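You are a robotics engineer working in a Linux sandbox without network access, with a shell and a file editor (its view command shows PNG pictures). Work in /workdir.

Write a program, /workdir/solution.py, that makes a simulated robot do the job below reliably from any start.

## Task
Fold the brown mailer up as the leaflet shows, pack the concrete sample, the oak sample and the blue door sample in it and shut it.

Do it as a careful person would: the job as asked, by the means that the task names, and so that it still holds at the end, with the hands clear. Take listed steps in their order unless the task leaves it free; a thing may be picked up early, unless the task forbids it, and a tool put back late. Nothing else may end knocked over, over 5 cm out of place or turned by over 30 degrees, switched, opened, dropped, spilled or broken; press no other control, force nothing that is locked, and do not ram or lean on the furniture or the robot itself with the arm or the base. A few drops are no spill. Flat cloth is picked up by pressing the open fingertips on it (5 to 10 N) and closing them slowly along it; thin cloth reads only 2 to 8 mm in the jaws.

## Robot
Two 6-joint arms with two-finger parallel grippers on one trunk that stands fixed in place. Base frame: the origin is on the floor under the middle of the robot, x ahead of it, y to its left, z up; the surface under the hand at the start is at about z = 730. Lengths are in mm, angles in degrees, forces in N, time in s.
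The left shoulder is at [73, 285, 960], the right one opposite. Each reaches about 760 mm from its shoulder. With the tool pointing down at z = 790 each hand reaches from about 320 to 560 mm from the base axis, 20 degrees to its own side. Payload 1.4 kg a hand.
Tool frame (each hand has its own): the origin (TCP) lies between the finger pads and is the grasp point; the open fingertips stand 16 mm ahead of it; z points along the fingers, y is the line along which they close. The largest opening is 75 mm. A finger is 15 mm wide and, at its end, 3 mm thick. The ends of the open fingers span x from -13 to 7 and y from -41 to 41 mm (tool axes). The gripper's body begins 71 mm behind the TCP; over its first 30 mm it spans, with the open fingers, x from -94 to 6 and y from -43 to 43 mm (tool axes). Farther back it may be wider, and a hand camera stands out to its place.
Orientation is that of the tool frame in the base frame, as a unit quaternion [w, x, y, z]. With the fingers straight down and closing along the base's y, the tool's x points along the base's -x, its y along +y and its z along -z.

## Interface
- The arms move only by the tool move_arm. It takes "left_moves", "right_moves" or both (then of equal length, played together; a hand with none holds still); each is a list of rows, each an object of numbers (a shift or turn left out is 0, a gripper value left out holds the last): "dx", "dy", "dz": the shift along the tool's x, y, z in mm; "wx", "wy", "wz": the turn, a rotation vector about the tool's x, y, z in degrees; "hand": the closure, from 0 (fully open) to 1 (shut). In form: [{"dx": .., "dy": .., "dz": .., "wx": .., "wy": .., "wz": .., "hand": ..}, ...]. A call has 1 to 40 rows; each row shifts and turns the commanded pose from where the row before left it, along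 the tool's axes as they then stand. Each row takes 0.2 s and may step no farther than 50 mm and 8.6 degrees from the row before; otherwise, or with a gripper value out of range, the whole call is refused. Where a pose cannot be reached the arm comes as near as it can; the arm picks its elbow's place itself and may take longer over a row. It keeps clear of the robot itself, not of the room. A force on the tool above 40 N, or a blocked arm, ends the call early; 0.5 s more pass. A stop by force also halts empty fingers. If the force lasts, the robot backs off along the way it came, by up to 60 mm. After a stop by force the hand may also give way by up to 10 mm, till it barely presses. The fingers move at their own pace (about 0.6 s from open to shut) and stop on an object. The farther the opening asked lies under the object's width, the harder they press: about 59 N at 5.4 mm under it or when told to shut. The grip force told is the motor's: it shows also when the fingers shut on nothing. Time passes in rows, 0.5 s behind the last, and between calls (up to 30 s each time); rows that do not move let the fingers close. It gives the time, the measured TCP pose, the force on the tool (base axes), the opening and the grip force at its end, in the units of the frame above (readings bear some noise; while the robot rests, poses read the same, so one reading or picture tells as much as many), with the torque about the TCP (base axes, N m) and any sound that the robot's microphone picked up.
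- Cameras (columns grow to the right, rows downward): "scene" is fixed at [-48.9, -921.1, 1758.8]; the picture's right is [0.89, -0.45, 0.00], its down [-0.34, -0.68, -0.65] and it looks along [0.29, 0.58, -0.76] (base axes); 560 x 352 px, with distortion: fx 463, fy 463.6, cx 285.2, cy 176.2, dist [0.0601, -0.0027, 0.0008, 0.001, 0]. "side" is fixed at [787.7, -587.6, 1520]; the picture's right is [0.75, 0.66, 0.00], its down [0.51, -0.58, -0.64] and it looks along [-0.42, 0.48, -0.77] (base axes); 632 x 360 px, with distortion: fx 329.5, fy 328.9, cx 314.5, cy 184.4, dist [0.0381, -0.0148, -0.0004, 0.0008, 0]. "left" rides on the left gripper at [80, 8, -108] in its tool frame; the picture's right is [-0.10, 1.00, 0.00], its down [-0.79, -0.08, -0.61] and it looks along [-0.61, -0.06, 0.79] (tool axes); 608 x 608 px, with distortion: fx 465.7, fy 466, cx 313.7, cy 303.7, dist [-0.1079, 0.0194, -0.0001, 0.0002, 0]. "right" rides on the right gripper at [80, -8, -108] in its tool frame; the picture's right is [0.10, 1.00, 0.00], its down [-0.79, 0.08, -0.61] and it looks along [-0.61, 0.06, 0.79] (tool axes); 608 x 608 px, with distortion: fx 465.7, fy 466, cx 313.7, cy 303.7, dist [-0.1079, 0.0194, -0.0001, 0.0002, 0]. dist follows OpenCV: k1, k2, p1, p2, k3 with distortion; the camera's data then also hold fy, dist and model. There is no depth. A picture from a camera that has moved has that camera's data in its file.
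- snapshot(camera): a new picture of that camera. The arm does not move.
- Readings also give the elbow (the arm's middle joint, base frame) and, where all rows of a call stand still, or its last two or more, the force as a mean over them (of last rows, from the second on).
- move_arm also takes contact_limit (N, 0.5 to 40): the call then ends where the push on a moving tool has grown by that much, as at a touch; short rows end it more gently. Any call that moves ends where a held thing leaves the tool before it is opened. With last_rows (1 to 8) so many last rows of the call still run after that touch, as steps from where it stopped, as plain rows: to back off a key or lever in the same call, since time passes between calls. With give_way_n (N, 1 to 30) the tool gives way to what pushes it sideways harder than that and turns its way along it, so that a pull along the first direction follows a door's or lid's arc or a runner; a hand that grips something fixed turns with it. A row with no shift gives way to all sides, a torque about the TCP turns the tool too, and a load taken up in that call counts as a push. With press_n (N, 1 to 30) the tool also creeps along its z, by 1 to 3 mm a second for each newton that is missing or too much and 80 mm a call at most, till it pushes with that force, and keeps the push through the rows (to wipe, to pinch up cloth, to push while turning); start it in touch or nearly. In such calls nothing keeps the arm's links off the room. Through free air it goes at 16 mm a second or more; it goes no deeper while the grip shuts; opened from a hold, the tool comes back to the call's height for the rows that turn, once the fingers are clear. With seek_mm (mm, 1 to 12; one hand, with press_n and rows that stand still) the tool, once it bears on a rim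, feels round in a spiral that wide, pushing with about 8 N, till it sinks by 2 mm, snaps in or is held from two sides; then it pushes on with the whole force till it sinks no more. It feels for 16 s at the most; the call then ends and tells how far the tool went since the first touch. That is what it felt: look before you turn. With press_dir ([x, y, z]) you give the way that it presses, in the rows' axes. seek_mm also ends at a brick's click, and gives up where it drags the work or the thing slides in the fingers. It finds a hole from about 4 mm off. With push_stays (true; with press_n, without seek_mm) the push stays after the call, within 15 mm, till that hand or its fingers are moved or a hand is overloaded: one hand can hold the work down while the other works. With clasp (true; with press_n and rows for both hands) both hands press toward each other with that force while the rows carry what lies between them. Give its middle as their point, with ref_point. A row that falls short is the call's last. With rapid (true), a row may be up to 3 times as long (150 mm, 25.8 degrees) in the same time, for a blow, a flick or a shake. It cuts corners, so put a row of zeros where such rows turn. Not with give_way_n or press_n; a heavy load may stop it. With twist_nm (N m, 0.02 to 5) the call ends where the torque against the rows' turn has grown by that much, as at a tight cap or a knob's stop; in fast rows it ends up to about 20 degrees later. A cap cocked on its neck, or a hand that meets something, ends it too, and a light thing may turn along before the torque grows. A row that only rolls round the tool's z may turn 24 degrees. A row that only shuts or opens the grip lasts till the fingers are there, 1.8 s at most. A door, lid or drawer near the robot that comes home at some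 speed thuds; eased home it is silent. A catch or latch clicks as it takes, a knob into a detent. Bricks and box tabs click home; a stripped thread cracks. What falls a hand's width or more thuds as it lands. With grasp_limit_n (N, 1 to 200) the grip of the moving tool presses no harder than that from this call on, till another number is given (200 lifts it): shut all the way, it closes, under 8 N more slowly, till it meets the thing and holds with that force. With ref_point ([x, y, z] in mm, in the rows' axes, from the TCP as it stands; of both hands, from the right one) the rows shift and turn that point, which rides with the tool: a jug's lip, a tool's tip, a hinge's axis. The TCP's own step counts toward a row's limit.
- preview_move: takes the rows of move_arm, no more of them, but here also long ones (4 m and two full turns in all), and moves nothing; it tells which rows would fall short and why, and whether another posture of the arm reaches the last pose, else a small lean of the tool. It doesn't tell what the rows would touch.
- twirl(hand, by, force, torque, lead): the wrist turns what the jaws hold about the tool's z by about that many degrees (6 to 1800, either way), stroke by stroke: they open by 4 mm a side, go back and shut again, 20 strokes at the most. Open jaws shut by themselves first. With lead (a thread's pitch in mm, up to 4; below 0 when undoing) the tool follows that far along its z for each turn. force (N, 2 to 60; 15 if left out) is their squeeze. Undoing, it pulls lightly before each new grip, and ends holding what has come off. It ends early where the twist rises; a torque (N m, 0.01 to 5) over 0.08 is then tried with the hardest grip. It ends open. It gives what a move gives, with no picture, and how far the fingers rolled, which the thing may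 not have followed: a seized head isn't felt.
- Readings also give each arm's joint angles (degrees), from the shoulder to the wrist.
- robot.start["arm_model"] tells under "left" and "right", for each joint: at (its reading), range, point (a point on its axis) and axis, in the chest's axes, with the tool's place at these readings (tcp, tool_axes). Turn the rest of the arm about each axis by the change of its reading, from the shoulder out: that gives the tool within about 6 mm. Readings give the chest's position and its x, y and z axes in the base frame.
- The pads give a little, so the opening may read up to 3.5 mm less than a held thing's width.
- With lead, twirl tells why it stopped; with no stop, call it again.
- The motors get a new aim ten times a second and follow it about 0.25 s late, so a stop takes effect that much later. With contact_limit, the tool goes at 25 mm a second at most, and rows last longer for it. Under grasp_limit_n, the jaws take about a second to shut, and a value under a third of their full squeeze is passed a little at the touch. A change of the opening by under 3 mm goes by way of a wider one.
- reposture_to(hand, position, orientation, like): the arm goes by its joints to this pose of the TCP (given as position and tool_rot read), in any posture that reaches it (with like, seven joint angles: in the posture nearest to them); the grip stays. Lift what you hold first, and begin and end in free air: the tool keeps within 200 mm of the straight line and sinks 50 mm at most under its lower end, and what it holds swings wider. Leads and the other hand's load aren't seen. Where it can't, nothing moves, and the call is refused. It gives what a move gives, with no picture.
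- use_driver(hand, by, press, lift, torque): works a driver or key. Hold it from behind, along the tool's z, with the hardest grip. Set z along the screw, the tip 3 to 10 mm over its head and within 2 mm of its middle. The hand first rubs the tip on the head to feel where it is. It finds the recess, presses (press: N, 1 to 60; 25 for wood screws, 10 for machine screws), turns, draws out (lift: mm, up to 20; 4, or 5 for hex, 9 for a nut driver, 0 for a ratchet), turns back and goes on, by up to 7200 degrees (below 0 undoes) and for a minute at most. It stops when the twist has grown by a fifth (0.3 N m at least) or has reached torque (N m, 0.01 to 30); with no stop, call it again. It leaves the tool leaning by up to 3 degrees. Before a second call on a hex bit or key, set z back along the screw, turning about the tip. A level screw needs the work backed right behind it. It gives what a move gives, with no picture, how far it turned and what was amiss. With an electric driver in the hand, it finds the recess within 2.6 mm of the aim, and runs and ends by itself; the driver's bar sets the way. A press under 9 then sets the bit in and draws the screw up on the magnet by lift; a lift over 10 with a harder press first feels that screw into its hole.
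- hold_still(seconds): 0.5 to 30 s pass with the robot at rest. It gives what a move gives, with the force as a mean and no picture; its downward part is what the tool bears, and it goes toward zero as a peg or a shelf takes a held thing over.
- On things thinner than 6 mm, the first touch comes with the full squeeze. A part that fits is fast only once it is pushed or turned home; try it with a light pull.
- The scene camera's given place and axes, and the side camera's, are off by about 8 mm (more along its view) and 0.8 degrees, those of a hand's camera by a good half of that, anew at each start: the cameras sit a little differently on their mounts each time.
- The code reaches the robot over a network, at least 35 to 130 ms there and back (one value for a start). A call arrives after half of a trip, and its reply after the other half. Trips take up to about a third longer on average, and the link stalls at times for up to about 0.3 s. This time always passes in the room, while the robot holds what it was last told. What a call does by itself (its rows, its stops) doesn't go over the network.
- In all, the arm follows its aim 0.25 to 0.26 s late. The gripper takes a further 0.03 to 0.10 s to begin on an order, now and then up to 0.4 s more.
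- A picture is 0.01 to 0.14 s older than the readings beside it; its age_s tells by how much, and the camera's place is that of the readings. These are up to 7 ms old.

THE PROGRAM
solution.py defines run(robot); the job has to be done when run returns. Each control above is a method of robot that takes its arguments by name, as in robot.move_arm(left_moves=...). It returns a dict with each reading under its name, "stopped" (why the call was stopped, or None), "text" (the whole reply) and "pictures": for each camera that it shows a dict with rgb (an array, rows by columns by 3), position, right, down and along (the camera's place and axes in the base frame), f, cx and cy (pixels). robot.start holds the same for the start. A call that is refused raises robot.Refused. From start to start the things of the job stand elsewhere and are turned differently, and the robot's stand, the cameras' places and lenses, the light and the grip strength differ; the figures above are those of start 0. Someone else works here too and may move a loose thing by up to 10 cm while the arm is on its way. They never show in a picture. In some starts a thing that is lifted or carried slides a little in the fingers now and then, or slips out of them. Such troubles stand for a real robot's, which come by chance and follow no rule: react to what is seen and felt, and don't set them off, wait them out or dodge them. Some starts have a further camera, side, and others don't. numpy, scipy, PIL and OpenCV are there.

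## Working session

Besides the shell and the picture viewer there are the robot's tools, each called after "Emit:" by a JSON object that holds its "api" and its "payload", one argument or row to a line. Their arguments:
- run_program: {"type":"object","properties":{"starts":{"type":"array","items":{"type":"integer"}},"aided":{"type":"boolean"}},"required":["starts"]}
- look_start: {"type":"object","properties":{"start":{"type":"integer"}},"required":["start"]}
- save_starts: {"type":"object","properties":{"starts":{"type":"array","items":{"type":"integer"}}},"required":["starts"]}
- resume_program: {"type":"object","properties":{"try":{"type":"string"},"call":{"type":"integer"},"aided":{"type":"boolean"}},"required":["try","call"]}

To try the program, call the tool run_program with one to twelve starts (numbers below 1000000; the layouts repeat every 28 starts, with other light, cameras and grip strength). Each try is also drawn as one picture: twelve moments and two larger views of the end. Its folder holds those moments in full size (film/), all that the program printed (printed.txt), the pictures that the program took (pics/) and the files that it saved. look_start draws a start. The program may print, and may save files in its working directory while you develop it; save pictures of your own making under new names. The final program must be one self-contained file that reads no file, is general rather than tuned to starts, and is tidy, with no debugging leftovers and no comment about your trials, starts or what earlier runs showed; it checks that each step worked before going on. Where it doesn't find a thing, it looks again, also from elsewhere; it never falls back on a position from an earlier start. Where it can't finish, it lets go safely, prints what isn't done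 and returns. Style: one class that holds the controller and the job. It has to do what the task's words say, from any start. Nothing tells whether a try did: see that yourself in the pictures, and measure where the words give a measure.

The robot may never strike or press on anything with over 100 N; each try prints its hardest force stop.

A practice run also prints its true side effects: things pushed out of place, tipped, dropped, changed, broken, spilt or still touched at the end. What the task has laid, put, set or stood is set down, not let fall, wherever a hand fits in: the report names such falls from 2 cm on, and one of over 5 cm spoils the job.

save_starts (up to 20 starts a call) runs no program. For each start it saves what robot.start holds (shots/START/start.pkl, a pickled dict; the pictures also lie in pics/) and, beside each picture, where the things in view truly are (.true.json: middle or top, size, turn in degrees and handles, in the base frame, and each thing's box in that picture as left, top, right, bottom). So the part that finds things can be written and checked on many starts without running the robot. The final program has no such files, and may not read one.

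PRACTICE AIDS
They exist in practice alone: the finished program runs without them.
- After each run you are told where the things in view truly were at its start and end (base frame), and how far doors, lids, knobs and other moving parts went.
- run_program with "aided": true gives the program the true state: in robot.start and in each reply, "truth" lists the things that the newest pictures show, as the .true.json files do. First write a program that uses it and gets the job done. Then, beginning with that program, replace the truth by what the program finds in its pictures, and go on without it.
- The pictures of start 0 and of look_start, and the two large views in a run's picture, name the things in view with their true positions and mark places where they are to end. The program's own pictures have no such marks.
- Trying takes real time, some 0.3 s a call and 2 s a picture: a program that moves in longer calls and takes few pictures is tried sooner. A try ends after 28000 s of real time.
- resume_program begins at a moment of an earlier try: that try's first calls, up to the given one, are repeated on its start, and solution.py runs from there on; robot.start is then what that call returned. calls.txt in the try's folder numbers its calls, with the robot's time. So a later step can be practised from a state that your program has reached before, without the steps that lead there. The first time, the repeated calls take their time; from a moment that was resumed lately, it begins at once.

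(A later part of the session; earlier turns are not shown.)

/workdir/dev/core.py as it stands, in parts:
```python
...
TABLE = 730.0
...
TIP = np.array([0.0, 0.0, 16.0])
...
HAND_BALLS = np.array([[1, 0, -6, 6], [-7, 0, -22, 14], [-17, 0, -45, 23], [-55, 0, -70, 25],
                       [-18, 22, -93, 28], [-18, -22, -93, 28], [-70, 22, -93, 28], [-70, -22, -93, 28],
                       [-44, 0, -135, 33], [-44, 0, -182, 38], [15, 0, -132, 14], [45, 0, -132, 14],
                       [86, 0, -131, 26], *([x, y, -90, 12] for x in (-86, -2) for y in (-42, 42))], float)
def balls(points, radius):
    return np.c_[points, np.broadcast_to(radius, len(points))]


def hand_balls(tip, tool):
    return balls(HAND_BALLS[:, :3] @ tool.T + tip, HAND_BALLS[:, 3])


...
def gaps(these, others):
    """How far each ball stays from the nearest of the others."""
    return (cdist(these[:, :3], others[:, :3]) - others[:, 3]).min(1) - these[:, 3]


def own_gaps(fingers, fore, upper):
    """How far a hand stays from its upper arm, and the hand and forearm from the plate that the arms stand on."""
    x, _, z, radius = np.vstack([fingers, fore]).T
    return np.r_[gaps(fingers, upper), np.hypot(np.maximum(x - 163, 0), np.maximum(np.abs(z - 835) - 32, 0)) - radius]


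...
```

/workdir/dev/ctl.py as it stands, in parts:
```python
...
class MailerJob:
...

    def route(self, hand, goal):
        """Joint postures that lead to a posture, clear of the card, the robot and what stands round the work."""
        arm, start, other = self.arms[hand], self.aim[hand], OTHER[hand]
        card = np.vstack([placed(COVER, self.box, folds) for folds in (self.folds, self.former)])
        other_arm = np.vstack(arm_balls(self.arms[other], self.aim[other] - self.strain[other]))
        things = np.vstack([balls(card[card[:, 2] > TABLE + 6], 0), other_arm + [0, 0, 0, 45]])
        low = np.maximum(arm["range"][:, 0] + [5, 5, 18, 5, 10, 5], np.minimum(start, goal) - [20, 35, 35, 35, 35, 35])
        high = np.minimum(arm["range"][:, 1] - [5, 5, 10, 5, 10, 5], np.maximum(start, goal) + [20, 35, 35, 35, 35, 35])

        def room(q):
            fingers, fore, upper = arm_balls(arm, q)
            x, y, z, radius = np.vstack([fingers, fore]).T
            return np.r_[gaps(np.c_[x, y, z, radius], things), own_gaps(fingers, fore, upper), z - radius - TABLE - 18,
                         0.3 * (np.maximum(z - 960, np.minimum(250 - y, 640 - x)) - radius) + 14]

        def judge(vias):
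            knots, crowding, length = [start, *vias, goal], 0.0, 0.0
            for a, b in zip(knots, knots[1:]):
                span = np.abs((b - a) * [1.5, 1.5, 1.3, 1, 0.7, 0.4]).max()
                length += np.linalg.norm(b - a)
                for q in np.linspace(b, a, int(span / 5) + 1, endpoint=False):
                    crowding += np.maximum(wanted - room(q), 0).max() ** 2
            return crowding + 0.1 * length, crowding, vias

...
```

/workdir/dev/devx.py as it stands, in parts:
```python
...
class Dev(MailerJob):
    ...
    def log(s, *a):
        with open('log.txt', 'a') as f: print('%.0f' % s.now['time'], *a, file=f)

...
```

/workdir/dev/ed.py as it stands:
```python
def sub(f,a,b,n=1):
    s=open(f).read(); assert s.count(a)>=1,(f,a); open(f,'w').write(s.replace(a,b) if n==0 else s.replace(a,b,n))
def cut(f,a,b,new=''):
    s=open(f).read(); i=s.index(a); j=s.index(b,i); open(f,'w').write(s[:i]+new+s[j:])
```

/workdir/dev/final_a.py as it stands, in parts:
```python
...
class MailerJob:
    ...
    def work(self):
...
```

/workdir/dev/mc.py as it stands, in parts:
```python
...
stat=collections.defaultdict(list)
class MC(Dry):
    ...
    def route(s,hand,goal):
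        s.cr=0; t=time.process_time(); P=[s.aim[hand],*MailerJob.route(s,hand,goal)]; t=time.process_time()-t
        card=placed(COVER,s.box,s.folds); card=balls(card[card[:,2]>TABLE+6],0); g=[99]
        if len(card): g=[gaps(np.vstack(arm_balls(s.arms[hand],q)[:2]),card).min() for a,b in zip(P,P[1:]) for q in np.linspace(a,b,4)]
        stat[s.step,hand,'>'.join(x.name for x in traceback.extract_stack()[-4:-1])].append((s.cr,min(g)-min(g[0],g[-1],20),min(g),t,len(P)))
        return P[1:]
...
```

```bash
cd /workdir; python - <<'E'
import re,glob
import numpy as np
n=0
for f in sorted(glob.glob('runs/0[5-7]*/log.txt')):
    last=np.zeros(3); prev=''; n+=1
    for l in open(f):
        m=re.search(r'box\((-?\d+) (-?\d+) (-?\d+)\)',l)
        if 'LOOK' in l or 'blank' in l or 'sight' in l: prev='look'
        if m:
            v=np.array(list(map(float,m.groups())))
            w=l.split()[1]
            if (w.endswith('fly') or w.endswith('watch_from')) and np.linalg.norm((v-last)[:2])>12 and np.linalg.norm(v[:2])>12 and float(l.split()[0])>3:
                print(f[5:-8],l.split()[0],w[-45:],last,v,prev)
            last=v
        if re.search(r' [lr]\(',l): prev=l.split()[1][-25:]
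print(n)
E
grep -h "not where it was" runs/0[6-7]*/printed.txt | sort | uniq -c; grep -l "not where it was" runs/0[6-7]*/printed.txt
```

```text
062_start1 4 prepare>park>watch_from [0. 0. 0.] [ 300. -241.    7.] 
062_start1 228 look>park>watch_from [34. 69. -0.] [ -5. -16.  -0.] slide_blank>drag>lift_off
062_start1 256 look>park>watch_from [ 42.  39. -75.] [ 38. -20.  29.] slide_blank>drag>lift_off
062_start1 294 look>park>watch_from [  3.  15. -19.] [10. -9. 10.] slide_blank>drag>lift_off
062_start11 4 prepare>park>watch_from [0. 0. 0.] [ 477. -145.  -26.] 
062_start11 110 look>park>watch_from [-93. -36.   5.] [41.  8.  5.] slide_blank>drag>lift_off
062_start11 126 look>park>watch_from [-26. -11.  -0.] [12.  1. -0.] slide_blank>drag>lift_off
062_start11 150 look>park>watch_from [ 22.  17. -44.] [ 28. -17.  30.] slide_blank>drag>lift_off
062_start11 169 look>park>watch_from [ -7.   5. -17.] [ 16. -16.  13.] slide_blank>drag>lift_off
062_start11 188 look>park>watch_from [-1.  9. -7.] [  9. -10.   6.] slide_blank>drag>lift_off
062_start9 4 prepare>park>watch_from [0. 0. 0.] [ 453. -313.  -38.] 
062_start9 146 look>park>watch_from [-154.   61.  -10.] [ 62. -33. -10.] slide_blank>drag>lift_off
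062_start9 186 look>park>watch_from [ -4.  29. -21.] [  6. -22.  27.] slide_blank>drag>lift_off
062_start9 206 look>park>watch_from [ -7.   4. -16.] [  3. -22.  12.] slide_blank>drag>lift_off
062_start9 226 look>park>watch_from [-5.  7. -5.] [  2. -16.   7.] slide_blank>drag>lift_off
062_start9 244 look>park>watch_from [-7.  3. -2.] [ -0. -14.   5.] slide_blank>drag>lift_off
062_start9 262 look>park>watch_from [-5. -0. -0.] [ -1. -14.   4.] slide_blank>drag>lift_off
063_start0 4 prepare>park>watch_from [0. 0. 0.] [ 299. -319.    0.] 
063_start0 164 look>park>watch_from [ -0. 144.  12.] [-28. -30.  12.] slide_blank>drag>lift_off
063_start0 209 look>park>watch_from [  4.  16. -14.] [  8. -14.   5.] slide_blank>drag>lift_off
063_start23 4 prepare>park>watch_from [0. 0. 0.] [ 404. -186.  -65.] 
063_start23 180 look>park>watch_from [-64.  -2.  -1.] [36. -2. -1.] slide_blank>drag>lift_off
063_start23 200 look>park>watch_from [-18.  17. -25.] [16. -7.  6.] slide_blank>drag>lift_off
063_start23 217 look>park>watch_from [-7. -0. -5.] [ 8. -9.  1.] slide_blank>drag>lift_off
063_start26 4 prepare>park>watch_from [0. 0. 0.] [ 552. -143. -149.] 
063_start26 345 look>park>watch_from [102. -88.  -5.] [12. -8. -5.] slide_blank>drag>lift_off
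063_start26 369 look>park>watch_from [ 16. -45.  38.] [-11.  -7. -21.] slide_blank>drag>lift_off
063_start26 389 look>park>watch_from [ 21. -20.   5.] [ -4. -34. -16.] slide_blank>drag>lift_off
063_start26 407 look>park>watch_from [ 5. 11.  2.] [  9. -39.   2.] slide_blank>drag>lift_off
063_start26 426 look>park>watch_from [ 2. -1.  5.] [ -1. -26. -10.] slide_blank>drag>lift_off
063_start26 444 look>park>watch_from [ 1. -0.  4.] [ -3. -27.  -7.] slide_blank>drag>lift_off
063_start26 462 look>park>watch_from [4. 5. 4.] [ -1. -22.  -4.] slide_blank>drag>lift_off
063_start26 1111 look>park>watch_from [-53. -21.  -6.] [-156. -176.   39.] look>park>watch_from
063_start4 4 prepare>park>watch_from [0. 0. 0.] [ 307. -159.  -19.] 
063_start4 164 look>park>watch_from [  7.  94. -69.] [-10. -48.   9.] slide_blank>drag>lift_off
063_start4 183 look>park>watch_from [23. 28. -7.] [  9. -14.   2.] slide_blank>drag>lift_off
063_start4 408 carry>fly [-2. -1.  0.] [107. -53.   5.] look
063_start5 4 prepare>park>watch_from [0. 0. 0.] [ 262. -132.  -11.] 
063_start5 174 look>park>watch_from [ 13.  35. -64.] [ 21. -41.  21.] slide_blank>drag>lift_off
063_start5 194 look>park>watch_from [ -5.  35. -21.] [  7. -12.   2.] slide_blank>drag>lift_off
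063_start5 838 look>park>watch_from [-53. -17.  -6.] [-144. -141.   20.] look>park>watch_from
063_start7 4 prepare>park>watch_from [0. 0. 0.] [ 437. -193.    7.] 
063_start7 123 look>park>watch_from [-57.  39.   9.] [ 43. -14.  10.] slide_blank>drag>lift_off
063_start7 151 look>park>watch_from [ 85. -57. -40.] [122.  60.  48.] slide_blank>drag>lift_off
063_start7 171 look>park>watch_from [-37.   0.   0.] [115.  -3.   0.] slide_blank>drag>lift_off
063_start7 191 look>park>watch_from [-35.   5.   4.] [79.  2.  4.] slide_blank>drag>lift_off
063_start7 209 look>park>watch_from [-31.   0.   5.] [48.  2.  5.] slide_blank>drag>lift_off
063_start7 226 look>park>watch_from [-30.  -5.   1.] [17.  1.  1.] slide_blank>drag>lift_off
063_start7 253 look>park>watch_from [100. -24. -39.] [83. 60. 45.] slide_blank>drag>lift_off
063_start7 273 look>park>watch_from [-55.  -2.   7.] [61. 22.  7.] slide_blank>drag>lift_off
063_start7 291 look>park>watch_from [-42.  -9.   7.] [20. 13.  7.] slide_blank>drag>lift_off
064_start5 4 run>park>watch_from [0. 0. 0.] [ 262. -132.  -11.] 
064_start7 4 run>park>watch_from [0. 0. 0.] [ 437. -193.    7.] 
065_start0 4 run>park>watch_from [0. 0. 0.] [ 299. -319.    0.] 
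066_start5 4 run>park>watch_from [0. 0. 0.] [ 262. -132.  -11.] 
067_start29 4 prepare>park>watch_from [0. 0. 0.] [ 300. -241.    7.] 
067_start29 183 look>park>watch_from [ 12.  61. -76.] [-16. -34.   9.] slide_blank>drag>lift_off
067_start29 206 look>park>watch_from [ 22.  26. -24.] [  4. -20.   4.] slide_blank>drag>lift_off
067_start30 4 prepare>park>watch_from [0. 0. 0.] [ 371. -163.  -44.] 
067_start30 176 look>park>watch_from [ 15.  20. -43.] [ 10. -23.  10.] slide_blank>drag>lift_off
067_start31 4 prepare>park>watch_from [0. 0. 0.] [ 388. -143.    2.] 
067_start31 207 look>park>watch_from [ 23.  68. -76.] [-16. -31.   8.] slide_blank>drag>lift_off
067_start31 228 look>park>watch_from [ 19.  19. -17.] [  4. -22.   4.] slide_blank>drag>lift_off
067_start34 4 prepare>park>watch_from [0. 0. 0.] [425. -40. -64.] 
067_start34 149 look>park>watch_from [ 13. -94.  -0.] [ -4. -12.  -0.] slide_blank>drag>lift_off
067_start34 173 look>park>watch_from [ -7.   9. -23.] [  5. -35.  10.] slide_blank>drag>lift_off
067_start34 193 look>park>watch_from [-15.  22.  -7.] [ -9. -12.   3.] slide_blank>drag>lift_off
067_start35 4 prepare>park>watch_from [0. 0. 0.] [ 437. -193.    7.] 
067_start35 135 look>park>watch_from [-125.   62.   -2.] [-24.   8.  -2.] slide_blank>drag>lift_off
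067_start35 168 look>park>watch_from [ 49.  11. -56.] [ 34. -20.  23.] slide_blank>drag>lift_off
067_start36 4 prepare>park>watch_from [0. 0. 0.] [ 473. -187.  -32.] 
067_start36 150 look>park>watch_from [-169.   -7.    3.] [-17.   1.   3.] slide_blank>drag>lift_off
067_start36 177 look>park>watch_from [ 33.  29. -53.] [ 10. -23.  14.] slide_blank>drag>lift_off
067_start37 4 prepare>park>watch_from [0. 0. 0.] [ 453. -313.  -38.] 
067_start37 209 look>park>watch_from [-182.   64.    6.] [ 33. -28.   6.] slide_blank>drag>lift_off
067_start37 258 look>park>watch_from [-14.  25. -11.] [ -6. -38.  11.] slide_blank>drag>lift_off
067_start39 4 prepare>park>watch_from [0. 0. 0.] [ 477. -145.  -26.] 
067_start39 138 look>park>watch_from [-153.  -34.    3.] [-14.   2.   3.] slide_blank>drag>lift_off
067_start39 195 look>park>watch_from [ -0.  28. -30.] [ -3. -23.  10.] slide_blank>drag>lift_off
067_start39 215 look>park>watch_from [-6.  8. -7.] [ -4. -14.   3.] slide_blank>drag>lift_off
068_start28 4 prepare>park>watch_from [0. 0. 0.] [ 299. -319.    0.] 
068_start28 354 look>park>watch_from [  8. 150.   4.] [-19. -24.   4.] slide_blank>drag>lift_off
068_start32 4 prepare>park>watch_from [0. 0. 0.] [ 307. -159.  -19.] 
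068_start32 164 look>park>watch_from [ 12.  55. -49.] [  6. -29.   8.] slide_blank>drag>lift_off
068_start32 186 look>park>watch_from [-16.  12. -15.] [ 11. -44.  14.] slide_blank>drag>lift_off
068_start32 207 look>park>watch_from [  3.  25. -12.] [ 11. -16.   2.] slide_blank>drag>lift_off
068_start33 4 prepare>park>watch_from [0. 0. 0.] [ 262. -132.  -11.] 
068_start33 298 look>park>watch_from [ 24.  35. -56.] [  9. -12.   7.] slide_blank>drag>lift_off
068_start33 321 look>park>watch_from [ -5.  13. -16.] [ 11. -22.  16.] slide_blank>drag>lift_off
068_start33 342 look>park>watch_from [-13.   5. -11.] [  1. -20.   4.] slide_blank>drag>lift_off
068_start38 4 prepare>park>watch_from [0. 0. 0.] [ 410. -211.   46.] 
068_start38 174 look>park>watch_from [ 16.  49. -60.] [ -9. -11.   2.] slide_blank>drag>lift_off
068_start38 201 look>park>watch_from [ 17.  44. -54.] [  2. -19.   2.] slide_blank>drag>lift_off
068_start40 4 prepare>park>watch_from [0. 0. 0.] [ 335. -283.   33.] 
068_start40 212 look>park>watch_from [  6.  37. -60.] [  5. -28.   1.] slide_blank>drag>lift_off
068_start40 232 look>park>watch_from [  3.  27. -11.] [10. -9.  0.] slide_blank>drag>lift_off
068_start40 1123 look>park>watch_from [-2.  2.  1.] [-33.   6.  17.] look>park>watch_from
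068_start48 4 prepare>park>watch_from [0. 0. 0.] [ 250. -352. -131.] 
068_start48 21 prepare>take_sights>watch_from [ 250. -352. -131.] [ 20. -18.  -4.] look
068_start48 67 prepare>take_sights>watch_from [ 3.  2. -0.] [ 21. -18.  -4.] look
068_start48 109 prepare>take_sights>watch_from [ 4.  3. -0.] [ 21. -18.  -4.] look
068_start50 4 prepare>park>watch_from [0. 0. 0.] [ 412. -156.  -51.] 
068_start52 4 prepare>park>watch_from [0. 0. 0.] [ 351. -189.  -35.] 
068_start52 180 look>park>watch_from [ -7.   8. -38.] [ 24. -51.  24.] slide_blank>drag>lift_off
068_start52 201 look>park>watch_from [-16.  30. -13.] [ -3. -31.  10.] slide_blank>drag>lift_off
068_start52 220 look>park>watch_from [12. 16. -6.] [  7. -14.   4.] slide_blank>drag>lift_off
068_start54 5 prepare>park>watch_from [0. 0. 0.] [ 552. -143. -149.] 
068_start55 4 prepare>park>watch_from [0. 0. 0.] [351. -55. -19.] 
068_start55 209 look>park>watch_from [  5.  19. -29.] [ 12. -26.  15.] slide_blank>drag>lift_off
068_start55 230 look>park>watch_from [-13.   6. -10.] [  2. -20.   5.] slide_blank>drag>lift_off
068_start55 250 look>park>watch_from [-3.  7. -3.] [  2. -12.   2.] slide_blank>drag>lift_off
068_start65 4 prepare>park>watch_from [0. 0. 0.] [ 453. -313.  -38.] 
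068_start65 159 look>park>watch_from [-167.   53.    6.] [ 45. -35.   6.] slide_blank>drag>lift_off
068_start65 207 look>park>watch_from [ -3.  17. -50.] [ 16. -45.  14.] slide_blank>drag>lift_off
068_start65 227 look>park>watch_from [-2. 24. -8.] [  6. -22.   8.] slide_blank>drag>lift_off
068_start65 247 look>park>watch_from [ 7.  6. -5.] [ 11. -14.   3.] slide_blank>drag>lift_off
068_start67 4 prepare>park>watch_from [0. 0. 0.] [ 477. -145.  -26.] 
068_start67 132 look>park>watch_from [-122.  -29.    4.] [17.  7.  4.] slide_blank>drag>lift_off
068_start67 161 look>park>watch_from [-17.  33. -57.] [ -4. -32.   6.] slide_blank>drag>lift_off
068_start67 182 look>park>watch_from [ -5.  13. -11.] [ -1. -26.   6.] slide_blank>drag>lift_off
069_start41 5 prepare>park>watch_from [0. 0. 0.] [ 429. -192.   20.] 
069_start41 166 look>park>watch_from [ 15.  24. -48.] [ 15. -19.   8.] slide_blank>drag>lift_off
069_start41 192 look>park>watch_from [ 12.  32. -52.] [ 19. -15.   8.] slide_blank>drag>lift_off
069_start41 213 look>park>watch_from [ -4.  20. -18.] [12. -1. -2.] slide_blank>drag>lift_off
069_start42 4 prepare>park>watch_from [0. 0. 0.] [ 370. -131.  -32.] 
069_start42 153 look>park>watch_from [-23.   6. -45.] [ 26. -31.  18.] slide_blank>drag>lift_off
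069_start42 174 look>park>watch_from [ -8.  17. -19.] [ 16. -15.   1.] slide_blank>drag>lift_off
069_start43 4 prepare>park>watch_from [0. 0. 0.] [ 473. -152.  -37.] 
069_start43 21 prepare>take_sights>watch_from [ 473. -152.  -37.] [ 10. -11.  -1.] look
069_start43 105 look>park>watch_from [-113.  -56.    3.] [13. -2.  3.] slide_blank>drag>lift_off
069_start43 130 look>park>watch_from [ 28.  11. -39.] [32. -6. 22.] slide_blank>drag>lift_off
069_start43 151 look>park>watch_from [ -7.   8. -18.] [16. -1.  6.] slide_blank>drag>lift_off
069_start44 4 prepare>park>watch_from [0. 0. 0.] [ 417. -233.  -51.] 
069_start44 165 look>park>watch_from [-100.   17.   -2.] [ 44. -13.  -2.] slide_blank>drag>lift_off
069_start44 209 look>park>watch_from [  9.  14. -20.] [ 13. -21.  23.] slide_blank>drag>lift_off
069_start44 232 look>park>watch_from [  9.   9. -22.] [17. -9.  1.] slide_blank>drag>lift_off
069_start45 4 prepare>park>watch_from [0. 0. 0.] [ 497. -192. -100.] 
069_start45 163 look>park>watch_from [-67. -89.   6.] [18. 30.  6.] slide_blank>drag>lift_off
069_start46 4 prepare>park>watch_from [0. 0. 0.] [ 408. -212.  -26.] 
069_start46 147 look>park>watch_from [-94.  44.   2.] [15. -9.  2.] slide_blank>drag>lift_off
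069_start46 173 look>park>watch_from [-12.  29. -39.] [ 12. -34.  19.] slide_blank>drag>lift_off
069_start46 201 look>park>watch_from [  2.  29. -35.] [ 13. -12.  -3.] slide_blank>drag>lift_off
069_start47 4 prepare>park>watch_from [0. 0. 0.] [ 431. -119.  -20.] 
069_start47 158 look>park>watch_from [ 23.  19. -46.] [ 22. -17.  12.] slide_blank>drag>lift_off
069_start47 181 look>park>watch_from [-11.  22. -27.] [  7. -10.   5.] slide_blank>drag>lift_off
069_start49 4 prepare>park>watch_from [0. 0. 0.] [475. -92. -44.] 
069_start49 165 look>park>watch_from [ 18.  21. -28.] [14. -9. 25.] slide_blank>drag>lift_off
069_start51 4 prepare>park>watch_from [0. 0. 0.] [ 404. -186.  -65.] 
069_start51 161 look>park>watch_from [-83.  -4.  -0.] [15. -4. -0.] slide_blank>drag>lift_off
069_start51 183 look>park>watch_from [ -1.  13. -13.] [ 14. -15.  19.] slide_blank>drag>lift_off
069_start51 205 look>park>watch_from [  9.  12. -17.] [16. -3.  2.] slide_blank>drag>lift_off
069_start51 878 look>park>watch_from [-56. -21.  -9.] [-174. -134.   31.] look>park>watch_from
069_start53 4 prepare>park>watch_from [0. 0. 0.] [ 409. -272.  -66.] 
069_start53 145 look>park>watch_from [-140.   17.    6.] [ 47. -17.   6.] slide_blank>drag>lift_off
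069_start53 186 look>park>watch_from [  3.  17. -23.] [  1. -20.  13.] slide_blank>drag>lift_off
069_start56 4 prepare>park>watch_from [0. 0. 0.] [ 299. -319.    0.] 
069_start56 173 look>park>watch_from [ 14. 156.   1.] [-14. -17.   1.] slide_blank>drag>lift_off
069_start56 231 look>park>watch_from [ -9.  27. -45.] [  8. -30.   4.] slide_blank>drag>lift_off
069_start78 4 prepare>park>watch_from [0. 0. 0.] [ 412. -156.  -51.] 
069_start78 168 look>park>watch_from [  5.  14. -32.] [ 14. -23.  14.] slide_blank>drag>lift_off
069_start78 189 look>park>watch_from [  5.   7. -12.] [ 14. -14.   2.] slide_blank>drag>lift_off
071_start33 4 prepare>park>watch_from [0. 0. 0.] [ 262. -132.  -11.] 
071_start33 198 look>park>watch_from [ 22.  32. -42.] [ 10. -13.  17.] slide_blank>drag>lift_off
071_start33 222 look>park>watch_from [  0.  19. -17.] [ 12. -19.  28.] slide_blank>drag>lift_off
071_start33 245 look>park>watch_from [ -6.   8. -24.] [  7. -13.   2.] slide_blank>drag>lift_off
071_start38 4 prepare>park>watch_from [0. 0. 0.] [ 410. -211.   46.] 
071_start38 257 look>park>watch_from [ -2.  16. -29.] [ 11. -21.   2.] slide_blank>drag>lift_off
071_start40 4 prepare>park>watch_from [0. 0. 0.] [ 335. -283.   33.] 
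071_start40 209 look>park>watch_from [ 12.  29. -41.] [ 22. -18.  19.] slide_blank>drag>lift_off
071_start40 232 look>park>watch_from [-12.  25. -23.] [  7. -10.  12.] slide_blank>drag>lift_off
071_start44 4 prepare>park>watch_from [0. 0. 0.] [ 417. -233.  -51.] 
071_start44 192 look>park>watch_from [-94.  16.  -1.] [ 34. -11.  -1.] slide_blank>drag>lift_off
071_start44 217 look>park>watch_from [-19.  20. -22.] [ 21. -22.  23.] slide_blank>drag>lift_off
071_start44 239 look>park>watch_from [  3.  11. -21.] [ 19. -11.   2.] slide_blank>drag>lift_off
071_start44 824 look>park>watch_from [-52. -17. -10.] [-142. -147.   30.] look>park>watch_from
071_start51 4 prepare>park>watch_from [0. 0. 0.] [ 404. -186.  -65.] 
071_start51 164 look>park>watch_from [-81.  -3.  -0.] [18. -3. -0.] slide_blank>drag>lift_off
071_start51 186 look>park>watch_from [ -5.  14. -16.] [ 12. -13.  16.] slide_blank>drag>lift_off
071_start51 208 look>park>watch_from [  9.  11. -15.] [14. -1.  1.] slide_blank>drag>lift_off
071_start52 4 prepare>park>watch_from [0. 0. 0.] [ 351. -189.  -35.] 
071_start52 177 look>park>watch_from [  3.  13. -34.] [ 25. -39.  27.] slide_blank>drag>lift_off
071_start52 204 look>park>watch_from [  5.  30. -27.] [ 16. -10.   0.] slide_blank>drag>lift_off
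071_start54 5 prepare>park>watch_from [0. 0. 0.] [ 552. -143. -149.] 
071_start55 4 prepare>park>watch_from [0. 0. 0.] [351. -55. -19.] 
071_start55 297 look>park>watch_from [ -3.  25. -24.] [ 10. -22.  20.] slide_blank>drag>lift_off
071_start57 4 prepare>park>watch_from [0. 0. 0.] [ 300. -241.    7.] 
071_start57 190 look>park>watch_from [ 18.  43. -56.] [  1. -13.   4.] slide_blank>drag>lift_off
071_start57 215 look>park>watch_from [  2.  23. -21.] [ 13. -26.  27.] slide_blank>drag>lift_off
071_start57 237 look>park>watch_from [ -3.   7. -22.] [  9. -16.   4.] slide_blank>drag>lift_off
071_start58 4 prepare>park>watch_from [0. 0. 0.] [ 371. -163.  -44.] 
071_start58 167 look>park>watch_from [ 12.  23. -36.] [ 11. -20.  16.] slide_blank>drag>lift_off
071_start58 188 look>park>watch_from [  7.  19. -14.] [13. -2.  1.] slide_blank>drag>lift_off
071_start59 4 prepare>park>watch_from [0. 0. 0.] [ 388. -143.    2.] 
071_start59 179 look>park>watch_from [ 22.  23. -41.] [ 19. -15.  16.] slide_blank>drag>lift_off
071_start59 204 look>park>watch_from [ 15.  16. -29.] [ 30. -14.  27.] slide_blank>drag>lift_off
071_start59 227 look>park>watch_from [ -8.  17. -25.] [13. -4.  3.] slide_blank>drag>lift_off
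071_start60 4 prepare>park>watch_from [0. 0. 0.] [ 307. -159.  -19.] 
071_start60 193 look>park>watch_from [-16.  45. -43.] [  4. -40.   7.] slide_blank>drag>lift_off
072_start44 733 roll_side>grip_ear>fly [0. 0. 0.] [-26. 114. -97.] 
072_start44 760 roll_side>slip_under>fly [-26. 114. -97.] [ 127.  128. -115.] look
072_start44 846 carry>fly [ 127.  128. -115.] [  75.  118. -104.] look
072_start44 870 carry>fly [-23. 115. -96.] [  53.   87. -101.] look
072_start44 896 carry>fly [-23. 115. -96.] [  38.   88. -101.] look
072_start44 934 drag>press_on>fly [-23. 115. -96.] [  42.   69. -102.] look
072_start44 948 look>park>watch_from [  84.   24. -103.] [  32.   78. -103.] slide_blank>drag>lift_off
072_start44 968 drag>press_on>fly [  32.   78. -103.] [  57.   54. -106.] look
072_start44 980 look>park>watch_from [  39.   46. -109.] [   8.   64. -100.] slide_blank>drag>lift_off
072_start44 993 drag>press_on>fly [   8.   64. -100.] [  50.   62. -106.] look
072_start44 1005 look>park>watch_from [  45.   71. -106.] [   2.   73. -100.] slide_blank>drag>lift_off
072_start44 1017 drag>press_on>fly [   2.   73. -100.] [  52.   59. -108.] look
072_start44 1029 look>park>watch_from [  46.   55. -109.] [  -3.   68. -101.] slide_blank>drag>lift_off
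072_start44 1043 drag>press_on>fly [  -3.   68. -101.] [  53.   53. -109.] look
072_start44 1056 look>park>watch_from [  92.   34. -109.] [  47.   56. -109.] slide_blank>drag>lift_off
072_start44 1073 drag>press_on>fly [  47.   56. -109.] [  41.   75. -107.] look
072_start44 1085 look>park>watch_from [  27.   99. -111.] [  22.   76. -105.] slide_blank>drag>lift_off
072_start44 1096 drag>press_on>fly [  22.   76. -105.] [  54.   68. -110.] look
072_start44 1108 look>park>watch_from [  49.   68. -110.] [  17.   76. -106.] slide_blank>drag>lift_off
072_start44 1118 drag>press_on>fly [  17.   76. -106.] [  46.   80. -109.] look
072_start44 1130 look>park>watch_from [  45.   92. -108.] [  16.   88. -105.] slide_blank>drag>lift_off
072_start44 1141 drag>press_on>fly [  16.   88. -105.] [  51.   82. -110.] look
072_start44 1153 look>park>watch_from [  51.   82. -110.] [  15.   89. -105.] slide_blank>drag>lift_off
072_start44 1164 drag>press_on>fly [  15.   89. -105.] [  48.   70. -109.] look
072_start44 1176 look>park>watch_from [  50.   47. -110.] [  19.   67. -106.] slide_blank>drag>lift_off
072_start44 1187 drag>press_on>fly [  19.   67. -106.] [  50.   73. -112.] look
072_start44 1199 look>park>watch_from [  40.   92. -113.] [   7.   84. -107.] slide_blank>drag>lift_off
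072_start44 1210 drag>press_on>fly [   7.   84. -107.] [  47.   69. -109.] look
072_start44 1223 look>park>watch_from [  54.   54. -106.] [  14.   69. -104.] slide_blank>drag>lift_off
073_start44 4 prepare>park>watch_from [0. 0. 0.] [ 417. -233.  -51.] 
073_start44 160 look>park>watch_from [-99.  16.  -1.] [ 45. -14.  -1.] slide_blank>drag>lift_off
073_start44 205 look>park>watch_from [  8.  15. -24.] [ 13. -24.  20.] slide_blank>drag>lift_off
073_start44 228 look>park>watch_from [  9.  13. -19.] [17. -9.  1.] slide_blank>drag>lift_off
073_start51 4 prepare>park>watch_from [0. 0. 0.] [ 404. -186.  -65.] 
073_start51 158 look>park>watch_from [-80.  -4.  -0.] [17. -4. -0.] slide_blank>drag>lift_off
073_start51 180 look>park>watch_from [ -0.  12. -13.] [ 16. -14.  19.] slide_blank>drag>lift_off
073_start51 201 look>park>watch_from [  8.  14. -17.] [16. -0.  2.] slide_blank>drag>lift_off
073_start62 6 prepare>park>watch_from [0. 0. 0.] [425. -40. -64.] 
073_start62 161 look>park>watch_from [  6.   9. -27.] [ 10. -22.   5.] slide_blank>drag>lift_off
073_start63 4 prepare>park>watch_from [0. 0. 0.] [ 437. -193.    7.] 
073_start63 155 look>park>watch_from [ 31.   1. -27.] [ 46. -16.  32.] slide_blank>drag>lift_off
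073_start63 182 look>park>watch_from [ 24.  19. -35.] [44. 10. 29.] slide_blank>drag>lift_off
073_start64 4 prepare>park>watch_from [0. 0. 0.] [ 473. -187.  -32.] 
073_start64 201 look>park>watch_from [  8.  27. -58.] [ 11. -17.   2.] slide_blank>drag>lift_off
073_start64 222 look>park>watch_from [ -1.  12. -10.] [ 9. -8.  0.] slide_blank>drag>lift_off
073_start69 4 prepare>park>watch_from [0. 0. 0.] [ 429. -192.   20.] 
073_start69 188 look>park>watch_from [  5.  32. -64.] [  7. -23.  -2.] slide_blank>drag>lift_off
073_start71 4 prepare>park>watch_from [0. 0. 0.] [ 473. -152.  -37.] 
073_start71 110 look>park>watch_from [-108.  -64.    4.] [17. -7.  4.] slide_blank>drag>lift_off
073_start71 164 look>park>watch_from [  9.  11. -25.] [25. -3.  0.] slide_blank>drag>lift_off
073_start71 253 look>park>watch_from [-4. -2.  0.] [14. -1.  0.] slide_blank>drag>lift_off
073_start71 851 look>park>watch_from [-59. -27.  -8.] [ -92. -154.   22.] look>park>watch_from
073_start71 865 carry>fly [ -92. -154.   22.] [-50.  13.  29.] look
073_start71 888 carry>fly [ -9. -59.  10.] [-75.  34.  -1.] look
073_start71 905 carry>fly [-75.  34.  -1.] [-68.  79.  -1.] look
073_start71 946 carry>fly [-2. 24. 14.] [-60.  67.   0.] look
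073_start71 969 carry>fly [ 10. 121.  21.] [-67. -45.  18.] look
073_start71 988 carry>fly [-26. -10.  25.] [-69.  62.  10.] look
073_start73 4 prepare>park>watch_from [0. 0. 0.] [ 497. -192. -100.] 
073_start73 159 look>park>watch_from [-65. -91.   6.] [19. 28.  6.] slide_blank>drag>lift_off
073_start75 4 prepare>park>watch_from [0. 0. 0.] [ 431. -119.  -20.] 
073_start75 151 look>park>watch_from [ 22.  31. -48.] [ 12. -10.  10.] slide_blank>drag>lift_off
073_start75 173 look>park>watch_from [ -1.  11. -28.] [11. -9.  1.] slide_blank>drag>lift_off
073_start77 5 prepare>park>watch_from [0. 0. 0.] [475. -92. -44.] 
073_start77 164 look>park>watch_from [ 25.  24. -31.] [18. -4. 21.] slide_blank>drag>lift_off
073_start93 4 prepare>park>watch_from [0. 0. 0.] [ 453. -313.  -38.] 
073_start93 219 look>park>watch_from [  5.  23. -38.] [ 14. -32.  20.] slide_blank>drag>lift_off
073_start93 813 look>park>watch_from [-59. -11. -10.] [ -67. -168.   22.] look>park>watch_from
073_start93 823 carry>fly [ -67. -168.   22.] [ 21. -22.  89.] look
073_start93 843 carry>fly [ -21. -123.    1.] [-64.  90.   1.] look
073_start93 870 carry>fly [-65.  93.   2.] [-72.  23.   0.] look
073_start93 902 carry>fly [-72.  23.   0.] [-64.  41.  -0.] look
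073_start93 925 carry>fly [-76.  52.   4.] [-71.  33.   0.] look
073_start93 945 carry>fly [-71.  33.   0.] [-61.  52.   0.] look
073_start93 972 carry>fly [-61.  77.   3.] [-48.  70.   1.] look
073_start93 996 carry>fly [13. 14. 13.] [-51.  66.   1.] look
073_start93 1021 carry>fly [30. 80. 20.] [-78. -28.  28.] look
073_start95 4 prepare>park>watch_from [0. 0. 0.] [ 477. -145.  -26.] 
073_start95 158 look>park>watch_from [-115.  -43.    7.] [18. -0.  7.] slide_blank>drag>lift_off
073_start95 214 look>park>watch_from [ -1.  24. -27.] [ 8. -9.  8.] slide_blank>drag>lift_off
076_start117 4 prepare>park>watch_from [0. 0. 0.] [ 262. -132.  -11.] 
076_start117 220 look>park>watch_from [ 13.  36. -48.] [  3. -18.  11.] slide_blank>drag>lift_off
076_start117 243 look>park>watch_from [ -5.  16. -25.] [  8. -29.  14.] slide_blank>drag>lift_off
076_start121 4 prepare>park>watch_from [0. 0. 0.] [ 453. -313.  -38.] 
076_start121 139 look>park>watch_from [-166.   56.    6.] [ 46. -33.   6.] slide_blank>drag>lift_off
076_start121 180 look>park>watch_from [ -2.  25. -58.] [  6. -34.  -1.] slide_blank>drag>lift_off
076_start123 4 prepare>park>watch_from [0. 0. 0.] [ 477. -145.  -26.] 
73
      1 While I tried to move the samples out of the blank's way: the blue sample is not where it was
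      5 While I tried to move the samples out of the blank's way: the oak sample is not where it was
      1 While I tried to pack the samples: the concrete sample is not where it was
      2 While I tried to pack the samples: the oak sample is not where it was
runs/062_start1/printed.txt
runs/068_start67/printed.txt
runs/075_start113/printed.txt
runs/075_start119/printed.txt
```

```bash
cd /workdir; awk '$1>=385 && $1<=440' runs/063_start4/log.txt | cut -c1-200; cat runs/063_start4/printed.txt | cut -c1-200; ls runs/063_start4 | tr '\n' ' '; grep -n -A16 "def carry" runs/063_start4/solution.py; grep -n "^LOOKOUTS\|^STATIONS" -A1 runs/063_start4/solution.py
```

```text
386     Lbe=-3 
391    raise_back>follow r(160 -34 216) e(1 1 -1) F(-1 -2 0) w0 back=78 Lbe=-1 lid=12 tuck=16 
393    raise_back>lift_off l(-66 210 30) e(-0 0 -2) F(1 3 -3) w0  
396    look>park>watch_from r(177 -210 327) e(-1 0 -1) F(0 1 2) w75  
399    look>park>watch_from l(-236 -73 326) e(-0 -2 -1) F(-1 -0 0) w75 Rbe=-1 
399 LOOK 9 [410.6 -65.2 -71.3] off [-1.7 -1.2  0.3] n 522 back=78+2 lid=12-2
402     box(-2 -1 0)  
402 MARK walls {'Lo': 0, 'front': 86, 'Lfe': -14, 'back': 78, 'Lt': -1, 'Lbe': -1, 'Li': 1, 'Ro': 0, 'Rfe': -14, 'Rbe': -1, 'lid': 12, 'Rt': 0, 'Ri': 0, 'Rw': 0, 'Lw': 0, 'tuck': 16}
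402 STEP fold the right back ear in
402 STEP move the mailer
408    carry>fly r(-67 -52 114) e(-0 4 1) F(-1 0 1) w49 box(107 -53 5) tilt4 front=85 back=131 lid=18 tuck=32 
409    carry r(-63 -27 43) e(1 1 -1) F(-1 -3 0) w49 box(139 -70 -10) tilt35 Lfe=-9 back=135 Ro=-2 Rfe=-10 
410    carry r(-63 -27 42) e(0 1 -2) F(0 -0 0) w0 tilt35 back=128 lid=15 tuck=29 
414    carry r(14 -46 42) e(0 1 -2) F(-1 2 0) w0 box(233 -76 -9) tilt36 back=126 Ro=-1 Rfe=-9 
415    carry r(-63 -27 42) e(0 1 -2) F(-1 -1 0) w48 box(91 -213 -57) tilt37 back=124 Rt=-2 
417    carry>lift_off r(-66 -55 107) e(1 -0 -2) F(0 2 0) w49 box(99 -225 -56) Lfe=-10 back=76 Ro=0 Rfe=-10 lid=10 Rt=0 Ri=-1 
420    look>park>watch_from r(-49 -260 326) e(0 1 -2) F(-1 -1 -2) w74 tuck=27 
420 LOOK 10 [ 417.1 -347.5  -85.6] off [-2.5  0.1  0.6] n 402 Rfe=-10-3 tuck=27-11
420 STEP move the mailer
423    carry>fly r(-67 -54 114) e(1 2 0) F(-0 -1 1) w48 box(-2 0 1)  
425    carry r(-63 -29 42) e(0 -1 -2) F(-0 -1 1) w48  
426    carry r(-64 -28 42) e(-0 -0 -2) F(0 -1 1) w2 box(1 1 1) front=86 back=75 
432    carry r(-256 -25 42) e(1 1 -2) F(1 -0 1) w2 box(-244 45 56) front=87 back=74 Ri=0 
433    carry r(-63 -28 41) e(0 -0 -3) F(1 -1 -0) w49 box(3 1 -1) front=86 
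435    carry>lift_off r(-67 -55 106) e(0 -1 -3) F(1 1 -1) w49  
437    look>park>watch_from r(-49 -261 325) e(0 0 -2) F(-1 0 -1) w75  
437 LOOK 11 [ 445.  -102.3  -29.9] off [-2.4  0.2 -0.1] n 472 
While I tried to roll the right side wall: a pose was out of reach
While I tried to roll the right side wall: a pose was out of reach
While I tried to roll the right side wall: a pose was out of reach
Stopped: I could not roll the right side wall. Not done: folding the mailer, packing the samples, shutting the mailer.
t812 {'front': 84, 'Lfe': 70, 'back': 79, 'Lt': 1, 'Lbe': 89, 'Li': 11, 'Rfe': 88, 'Rbe': 92, 'lid': 10, 'Rt': 1, 'Ri': 11, 'tuck': 27}
calls.txt cleared.pkl ears.pkl film.png flat.pkl front.pkl log.txt look01.pkl look02.pkl look03.pkl look04.pkl look05.pkl look06.pkl look07.pkl look08.pkl look09.pkl look10.pkl look11.pkl look12.pkl look13.pkl look14.pkl look15.pkl look16.pkl look17.pkl look18.pkl look19.pkl look20.pkl look21.pkl look22.pkl look23.pkl look24.pkl peeled.pkl printed.txt samples0075.pkl sighted.pkl solution.py walls.pkl 1140:    def carry(self, goal):
1141-        """Draw the box to a pose by its front wall."""
1142-        turn, shift = panel_frames(dict(front=87))["front"]
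1143-        tip, tool = turn @ [-104, -28, HINGE_Z] + shift, tool_axes(turn @ rot(EZ, 22) @ EX, -EY)
1144-
1145-        def pose(box):
1146-            turn, shift = box_frame(box)
1147-            return turn @ tip + shift, turn @ tool, NO_PUSH
1148-
1149-        start = np.r_[self.box[:2], goal[2] + wrap(self.box[2] - goal[2])]
1150-        self.fly("right", backed(pose(start), 75), 49.0)
1151-        self.stroke("right", [pose(start)], step=20)
1152-        self.stroke("right", [pose(start)], SHUT)
1153-        self.stroke("right", [raised(pose(box), 1.5) for box in np.linspace(start, goal, 12)] + [pose(goal)] * 2, step=15)
1154-        self.box = goal
1155-        self.stroke("right", [pose(goal)], 49.0)
1156-        self.lift_off(["right"])
605:LOOKOUTS = {"left": ((200, 230, 1145), (430, -90)), "right": ((200, -400, 1145), (430, -90))}
606-BENCH_VIEWS = (((215, 300, 1150), (510, 170)), ((260, 380, 1130), (340, 140)))
--
609:STATIONS = {"flat": (392, -90, -97), "back": (410, -65, -70), "right back ear": (440, -100, -29),
610-            "left back ear": (440, -100, 27), "sides": (430, -130, 0), "packing": (385, -40, 0)}
```

```bash
cd /workdir/dev; cat ed.py mc.py; cp job.py job_v7.py; cp ctl.py ctl_v7.py; cp core.py core_v7.py; cp plan.py plan_v7.py; grep -n "hand_balls\|arm_balls\|\.route(" core.py see.py plan.py ctl.py job.py
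```

```text
def sub(f,a,b,n=1):
    s=open(f).read(); assert s.count(a)>=1,(f,a); open(f,'w').write(s.replace(a,b) if n==0 else s.replace(a,b,n))
def cut(f,a,b,new=''):
    s=open(f).read(); i=s.index(a); j=s.index(b,i); open(f,'w').write(s[:i]+new+s[j:])
import sys
N=int(sys.argv[1]); seed=int(sys.argv[2]); sys.argv=sys.argv[:1]
exec(open('dry.py').read())
import collections
rng=np.random.default_rng(seed); runs=[r for r in sorted(glob.glob('/workdir/runs/07[136]_start*')) if os.path.exists(r+'/flat.pkl')]
stat=collections.defaultdict(list)
class MC(Dry):
    def log(s,*a):
        if a[0]=='STEP': s.step=a[1] if 'move' not in a[1] else s.step
        if a[0]=='CROWDED': s.cr=a[2]
    def look(s,hoped=None,hands=HANDS):
        h={k:v+rng.normal(0,1.5)*(v>20) for k,v in (hoped or {}).items()}
        if 'back' in h and 'lid' in h and h['back']<84 and not s.locked and s.folds['left back ear']<5: h['tuck']=17+rng.normal(0,3); h['lid']=10+rng.normal(0,2)
        Dry.look(s,h,hands)
        if any(np.allclose(s.box,v) for v in STATIONS.values()): s.box=s.box+rng.normal(0,[3.5,3.5,.7])
    def route(s,hand,goal):
        s.cr=0; t=time.process_time(); P=[s.aim[hand],*MailerJob.route(s,hand,goal)]; t=time.process_time()-t
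        card=placed(COVER,s.box,s.folds); card=balls(card[card[:,2]>TABLE+6],0); g=[99]
        if len(card): g=[gaps(np.vstack(arm_balls(s.arms[hand],q)[:2]),card).min() for a,b in zip(P,P[1:]) for q in np.linspace(a,b,4)]
        stat[s.step,hand,'>'.join(x.name for x in traceback.extract_stack()[-4:-1])].append((s.cr,min(g)-min(g[0],g[-1],20),min(g),t,len(P)))
        return P[1:]
for i in range(N):
    d=MC.__new__(MC); d.__dict__.update(load(runs[rng.integers(len(runs))].split('/')[-1],'flat').__dict__); d.now={'time':0}
    d.samples={n:np.array(p,float) for n,p in zip(SAMPLE_COLOURS,[(360,210,-17),(456,210,-13),(552,190,-13)])}
    for h in HANDS: d.now[h+'_joint angles']=np.insert(d.aim[h],2,0)
    d.fold_tray(); d.pack(); d.shut()
for k,v in stat.items():
    v=np.array(v)
    if v[:,0].max()>0 or v[:,1].min()<-5 or v[:,3].max()>.15: print(*k,'n',len(v),'crowded',int((v[:,0]>0).sum()),'max %d'%v[:,0].max(),'loss %.0f gap %.0f'%(v[:,1].min(),v[:,2].min()),'cpu %.1f/%.1f'%(np.median(v[:,3]),v[:,3].max()),'rows %d'%v[:,4].max())
core.py:149:def hand_balls(tip, tool):
core.py:153:def arm_balls(arm, q):
core.py:159:    return hand_balls(tcp + tool @ TIP, tool), balls(fore, 42), balls(upper, 42)
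ctl.py:126:        return min(np.abs(arm["range"] - q[:, None]).min(), q[2] - 25, own_gaps(*arm_balls(arm, q)).min()) - miss
ctl.py:190:        other_arm = np.vstack(arm_balls(self.arms[other], self.aim[other] - self.strain[other]))
ctl.py:196:            fingers, fore, upper = arm_balls(arm, q)
ctl.py:236:        self.play({hand: self.route(hand, goal)}, opening)
ctl.py:241:            path = self.route(hand, q) + [q]
job.py:430:        swept = np.vstack([hand_balls(*knot[:2]) for knot in way])
```

```bash
cd /workdir/dev; python - <<'E'
from ed import *
sub('core.py','''def hand_balls(tip, tool):
    return balls(HAND_BALLS[:, :3] @ tool.T + tip, HAND_BALLS[:, 3])


def arm_balls(arm, q):''','''def hand_balls(tip, tool, opening=0.0):
    cover = np.vstack([HAND_BALLS, *(HAND_BALLS[:2] + [0, y, 0, 0] for y in (opening / 2, -opening / 2))])
    return balls(cover[:, :3] @ tool.T + tip, cover[:, 3])


def arm_balls(arm, q, opening=0.0):''')
sub('core.py','return hand_balls(tcp + tool @ TIP, tool), balls','return hand_balls(tcp + tool @ TIP, tool, opening), balls')
sub('ctl.py','def route(self, hand, goal):','def route(self, hand, goal, opening):')
sub('ctl.py','self.route(hand, goal)}, opening)','self.route(hand, goal, opening)}, opening)')
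sub('ctl.py','self.route(hand, q) + [q]','self.route(hand, q, self.opening[hand]) + [q]')
sub('mc.py','def route(s,hand,goal):','def route(s,hand,goal,op):')
sub('mc.py','MailerJob.route(s,hand,goal)','MailerJob.route(s,hand,goal,op)')
cut('mc.py','        if len(card): g=','        stat[','''        Q=np.array([q for a,b in zip(P+[P[-1]]*3,P[1:]+[P[-1]]*3) for q in np.linspace(a,b,2,endpoint=False)])
        for i in range(1,len(Q)): Q[i]=Q[i-1]+(Q[i]-Q[i-1])*.42
        if len(card): g=[gaps(np.vstack(arm_balls(s.arms[hand],q,op)[:2]),card).min() for q in Q]
''')
sub('mc.py','v[:,1].min()<-5 or v[:,3].max()>.15','v[:,1].min()<-5 or v[:,3].max()>1.5')
E
time python mc.py 8 1 | cut -c1-170
```

```text
fold the right back ear in right <lambda>>carry>fly n 8 crowded 0 max 0 loss -18 gap 2 cpu 0.2/0.2 rows 23
roll the left side wall left look>park>watch_from n 40 crowded 0 max 0 loss -5 gap 10 cpu 0.0/0.2 rows 18
roll the left side wall left grasp>close_look>fly n 24 crowded 0 max 0 loss -22 gap -2 cpu 0.0/0.1 rows 20
bring the lid down right look>park>watch_from n 16 crowded 0 max 0 loss 36 gap 56 cpu 0.1/1.7 rows 45
real	0m47.702s
user	0m47.673s
sys	0m0.076s
```

```bash
cd /workdir/dev; python - <<'E'
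from ed import *
sub('ctl.py','''clear of the card, the robot and what stands round the work."""''','''clear of the card, the robot and what stands round the work.

        The arm cuts corners and tall card stands less surely, so that is given twice the room."""''')
sub('ctl.py','''        low = np.maximum(arm["range"]''','''        tall = np.vstack([balls(card[card[:, 2] > TABLE + 100], 0), other_arm])
        low = np.maximum(arm["range"]''')
cut('ctl.py','''            fingers, fore, upper = arm_balls(arm, q)
''','''        def judge''','''            fingers, fore, upper = arm_balls(arm, q, opening)
            mine = np.vstack([fingers, fore])
            x, y, z, radius = mine.T
            return np.r_[gaps(mine, things), gaps(mine, tall) / 2, own_gaps(fingers, fore, upper),
                         z - radius - TABLE - 18,
                         0.3 * (np.maximum(z - 960, np.minimum(250 - y, 640 - x)) - radius) + 14]

''')
E
time python mc.py 12 1 | cut -c1-170
```

```text
roll the left side wall left look>park>watch_from n 60 crowded 0 max 0 loss -5 gap 10 cpu 0.0/0.2 rows 18
bring the lid down left look>park>watch_from n 12 crowded 0 max 0 loss 0 gap 2 cpu 1.3/3.7 rows 47
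real	1m48.824s
user	1m48.259s
sys	0m0.101s
```

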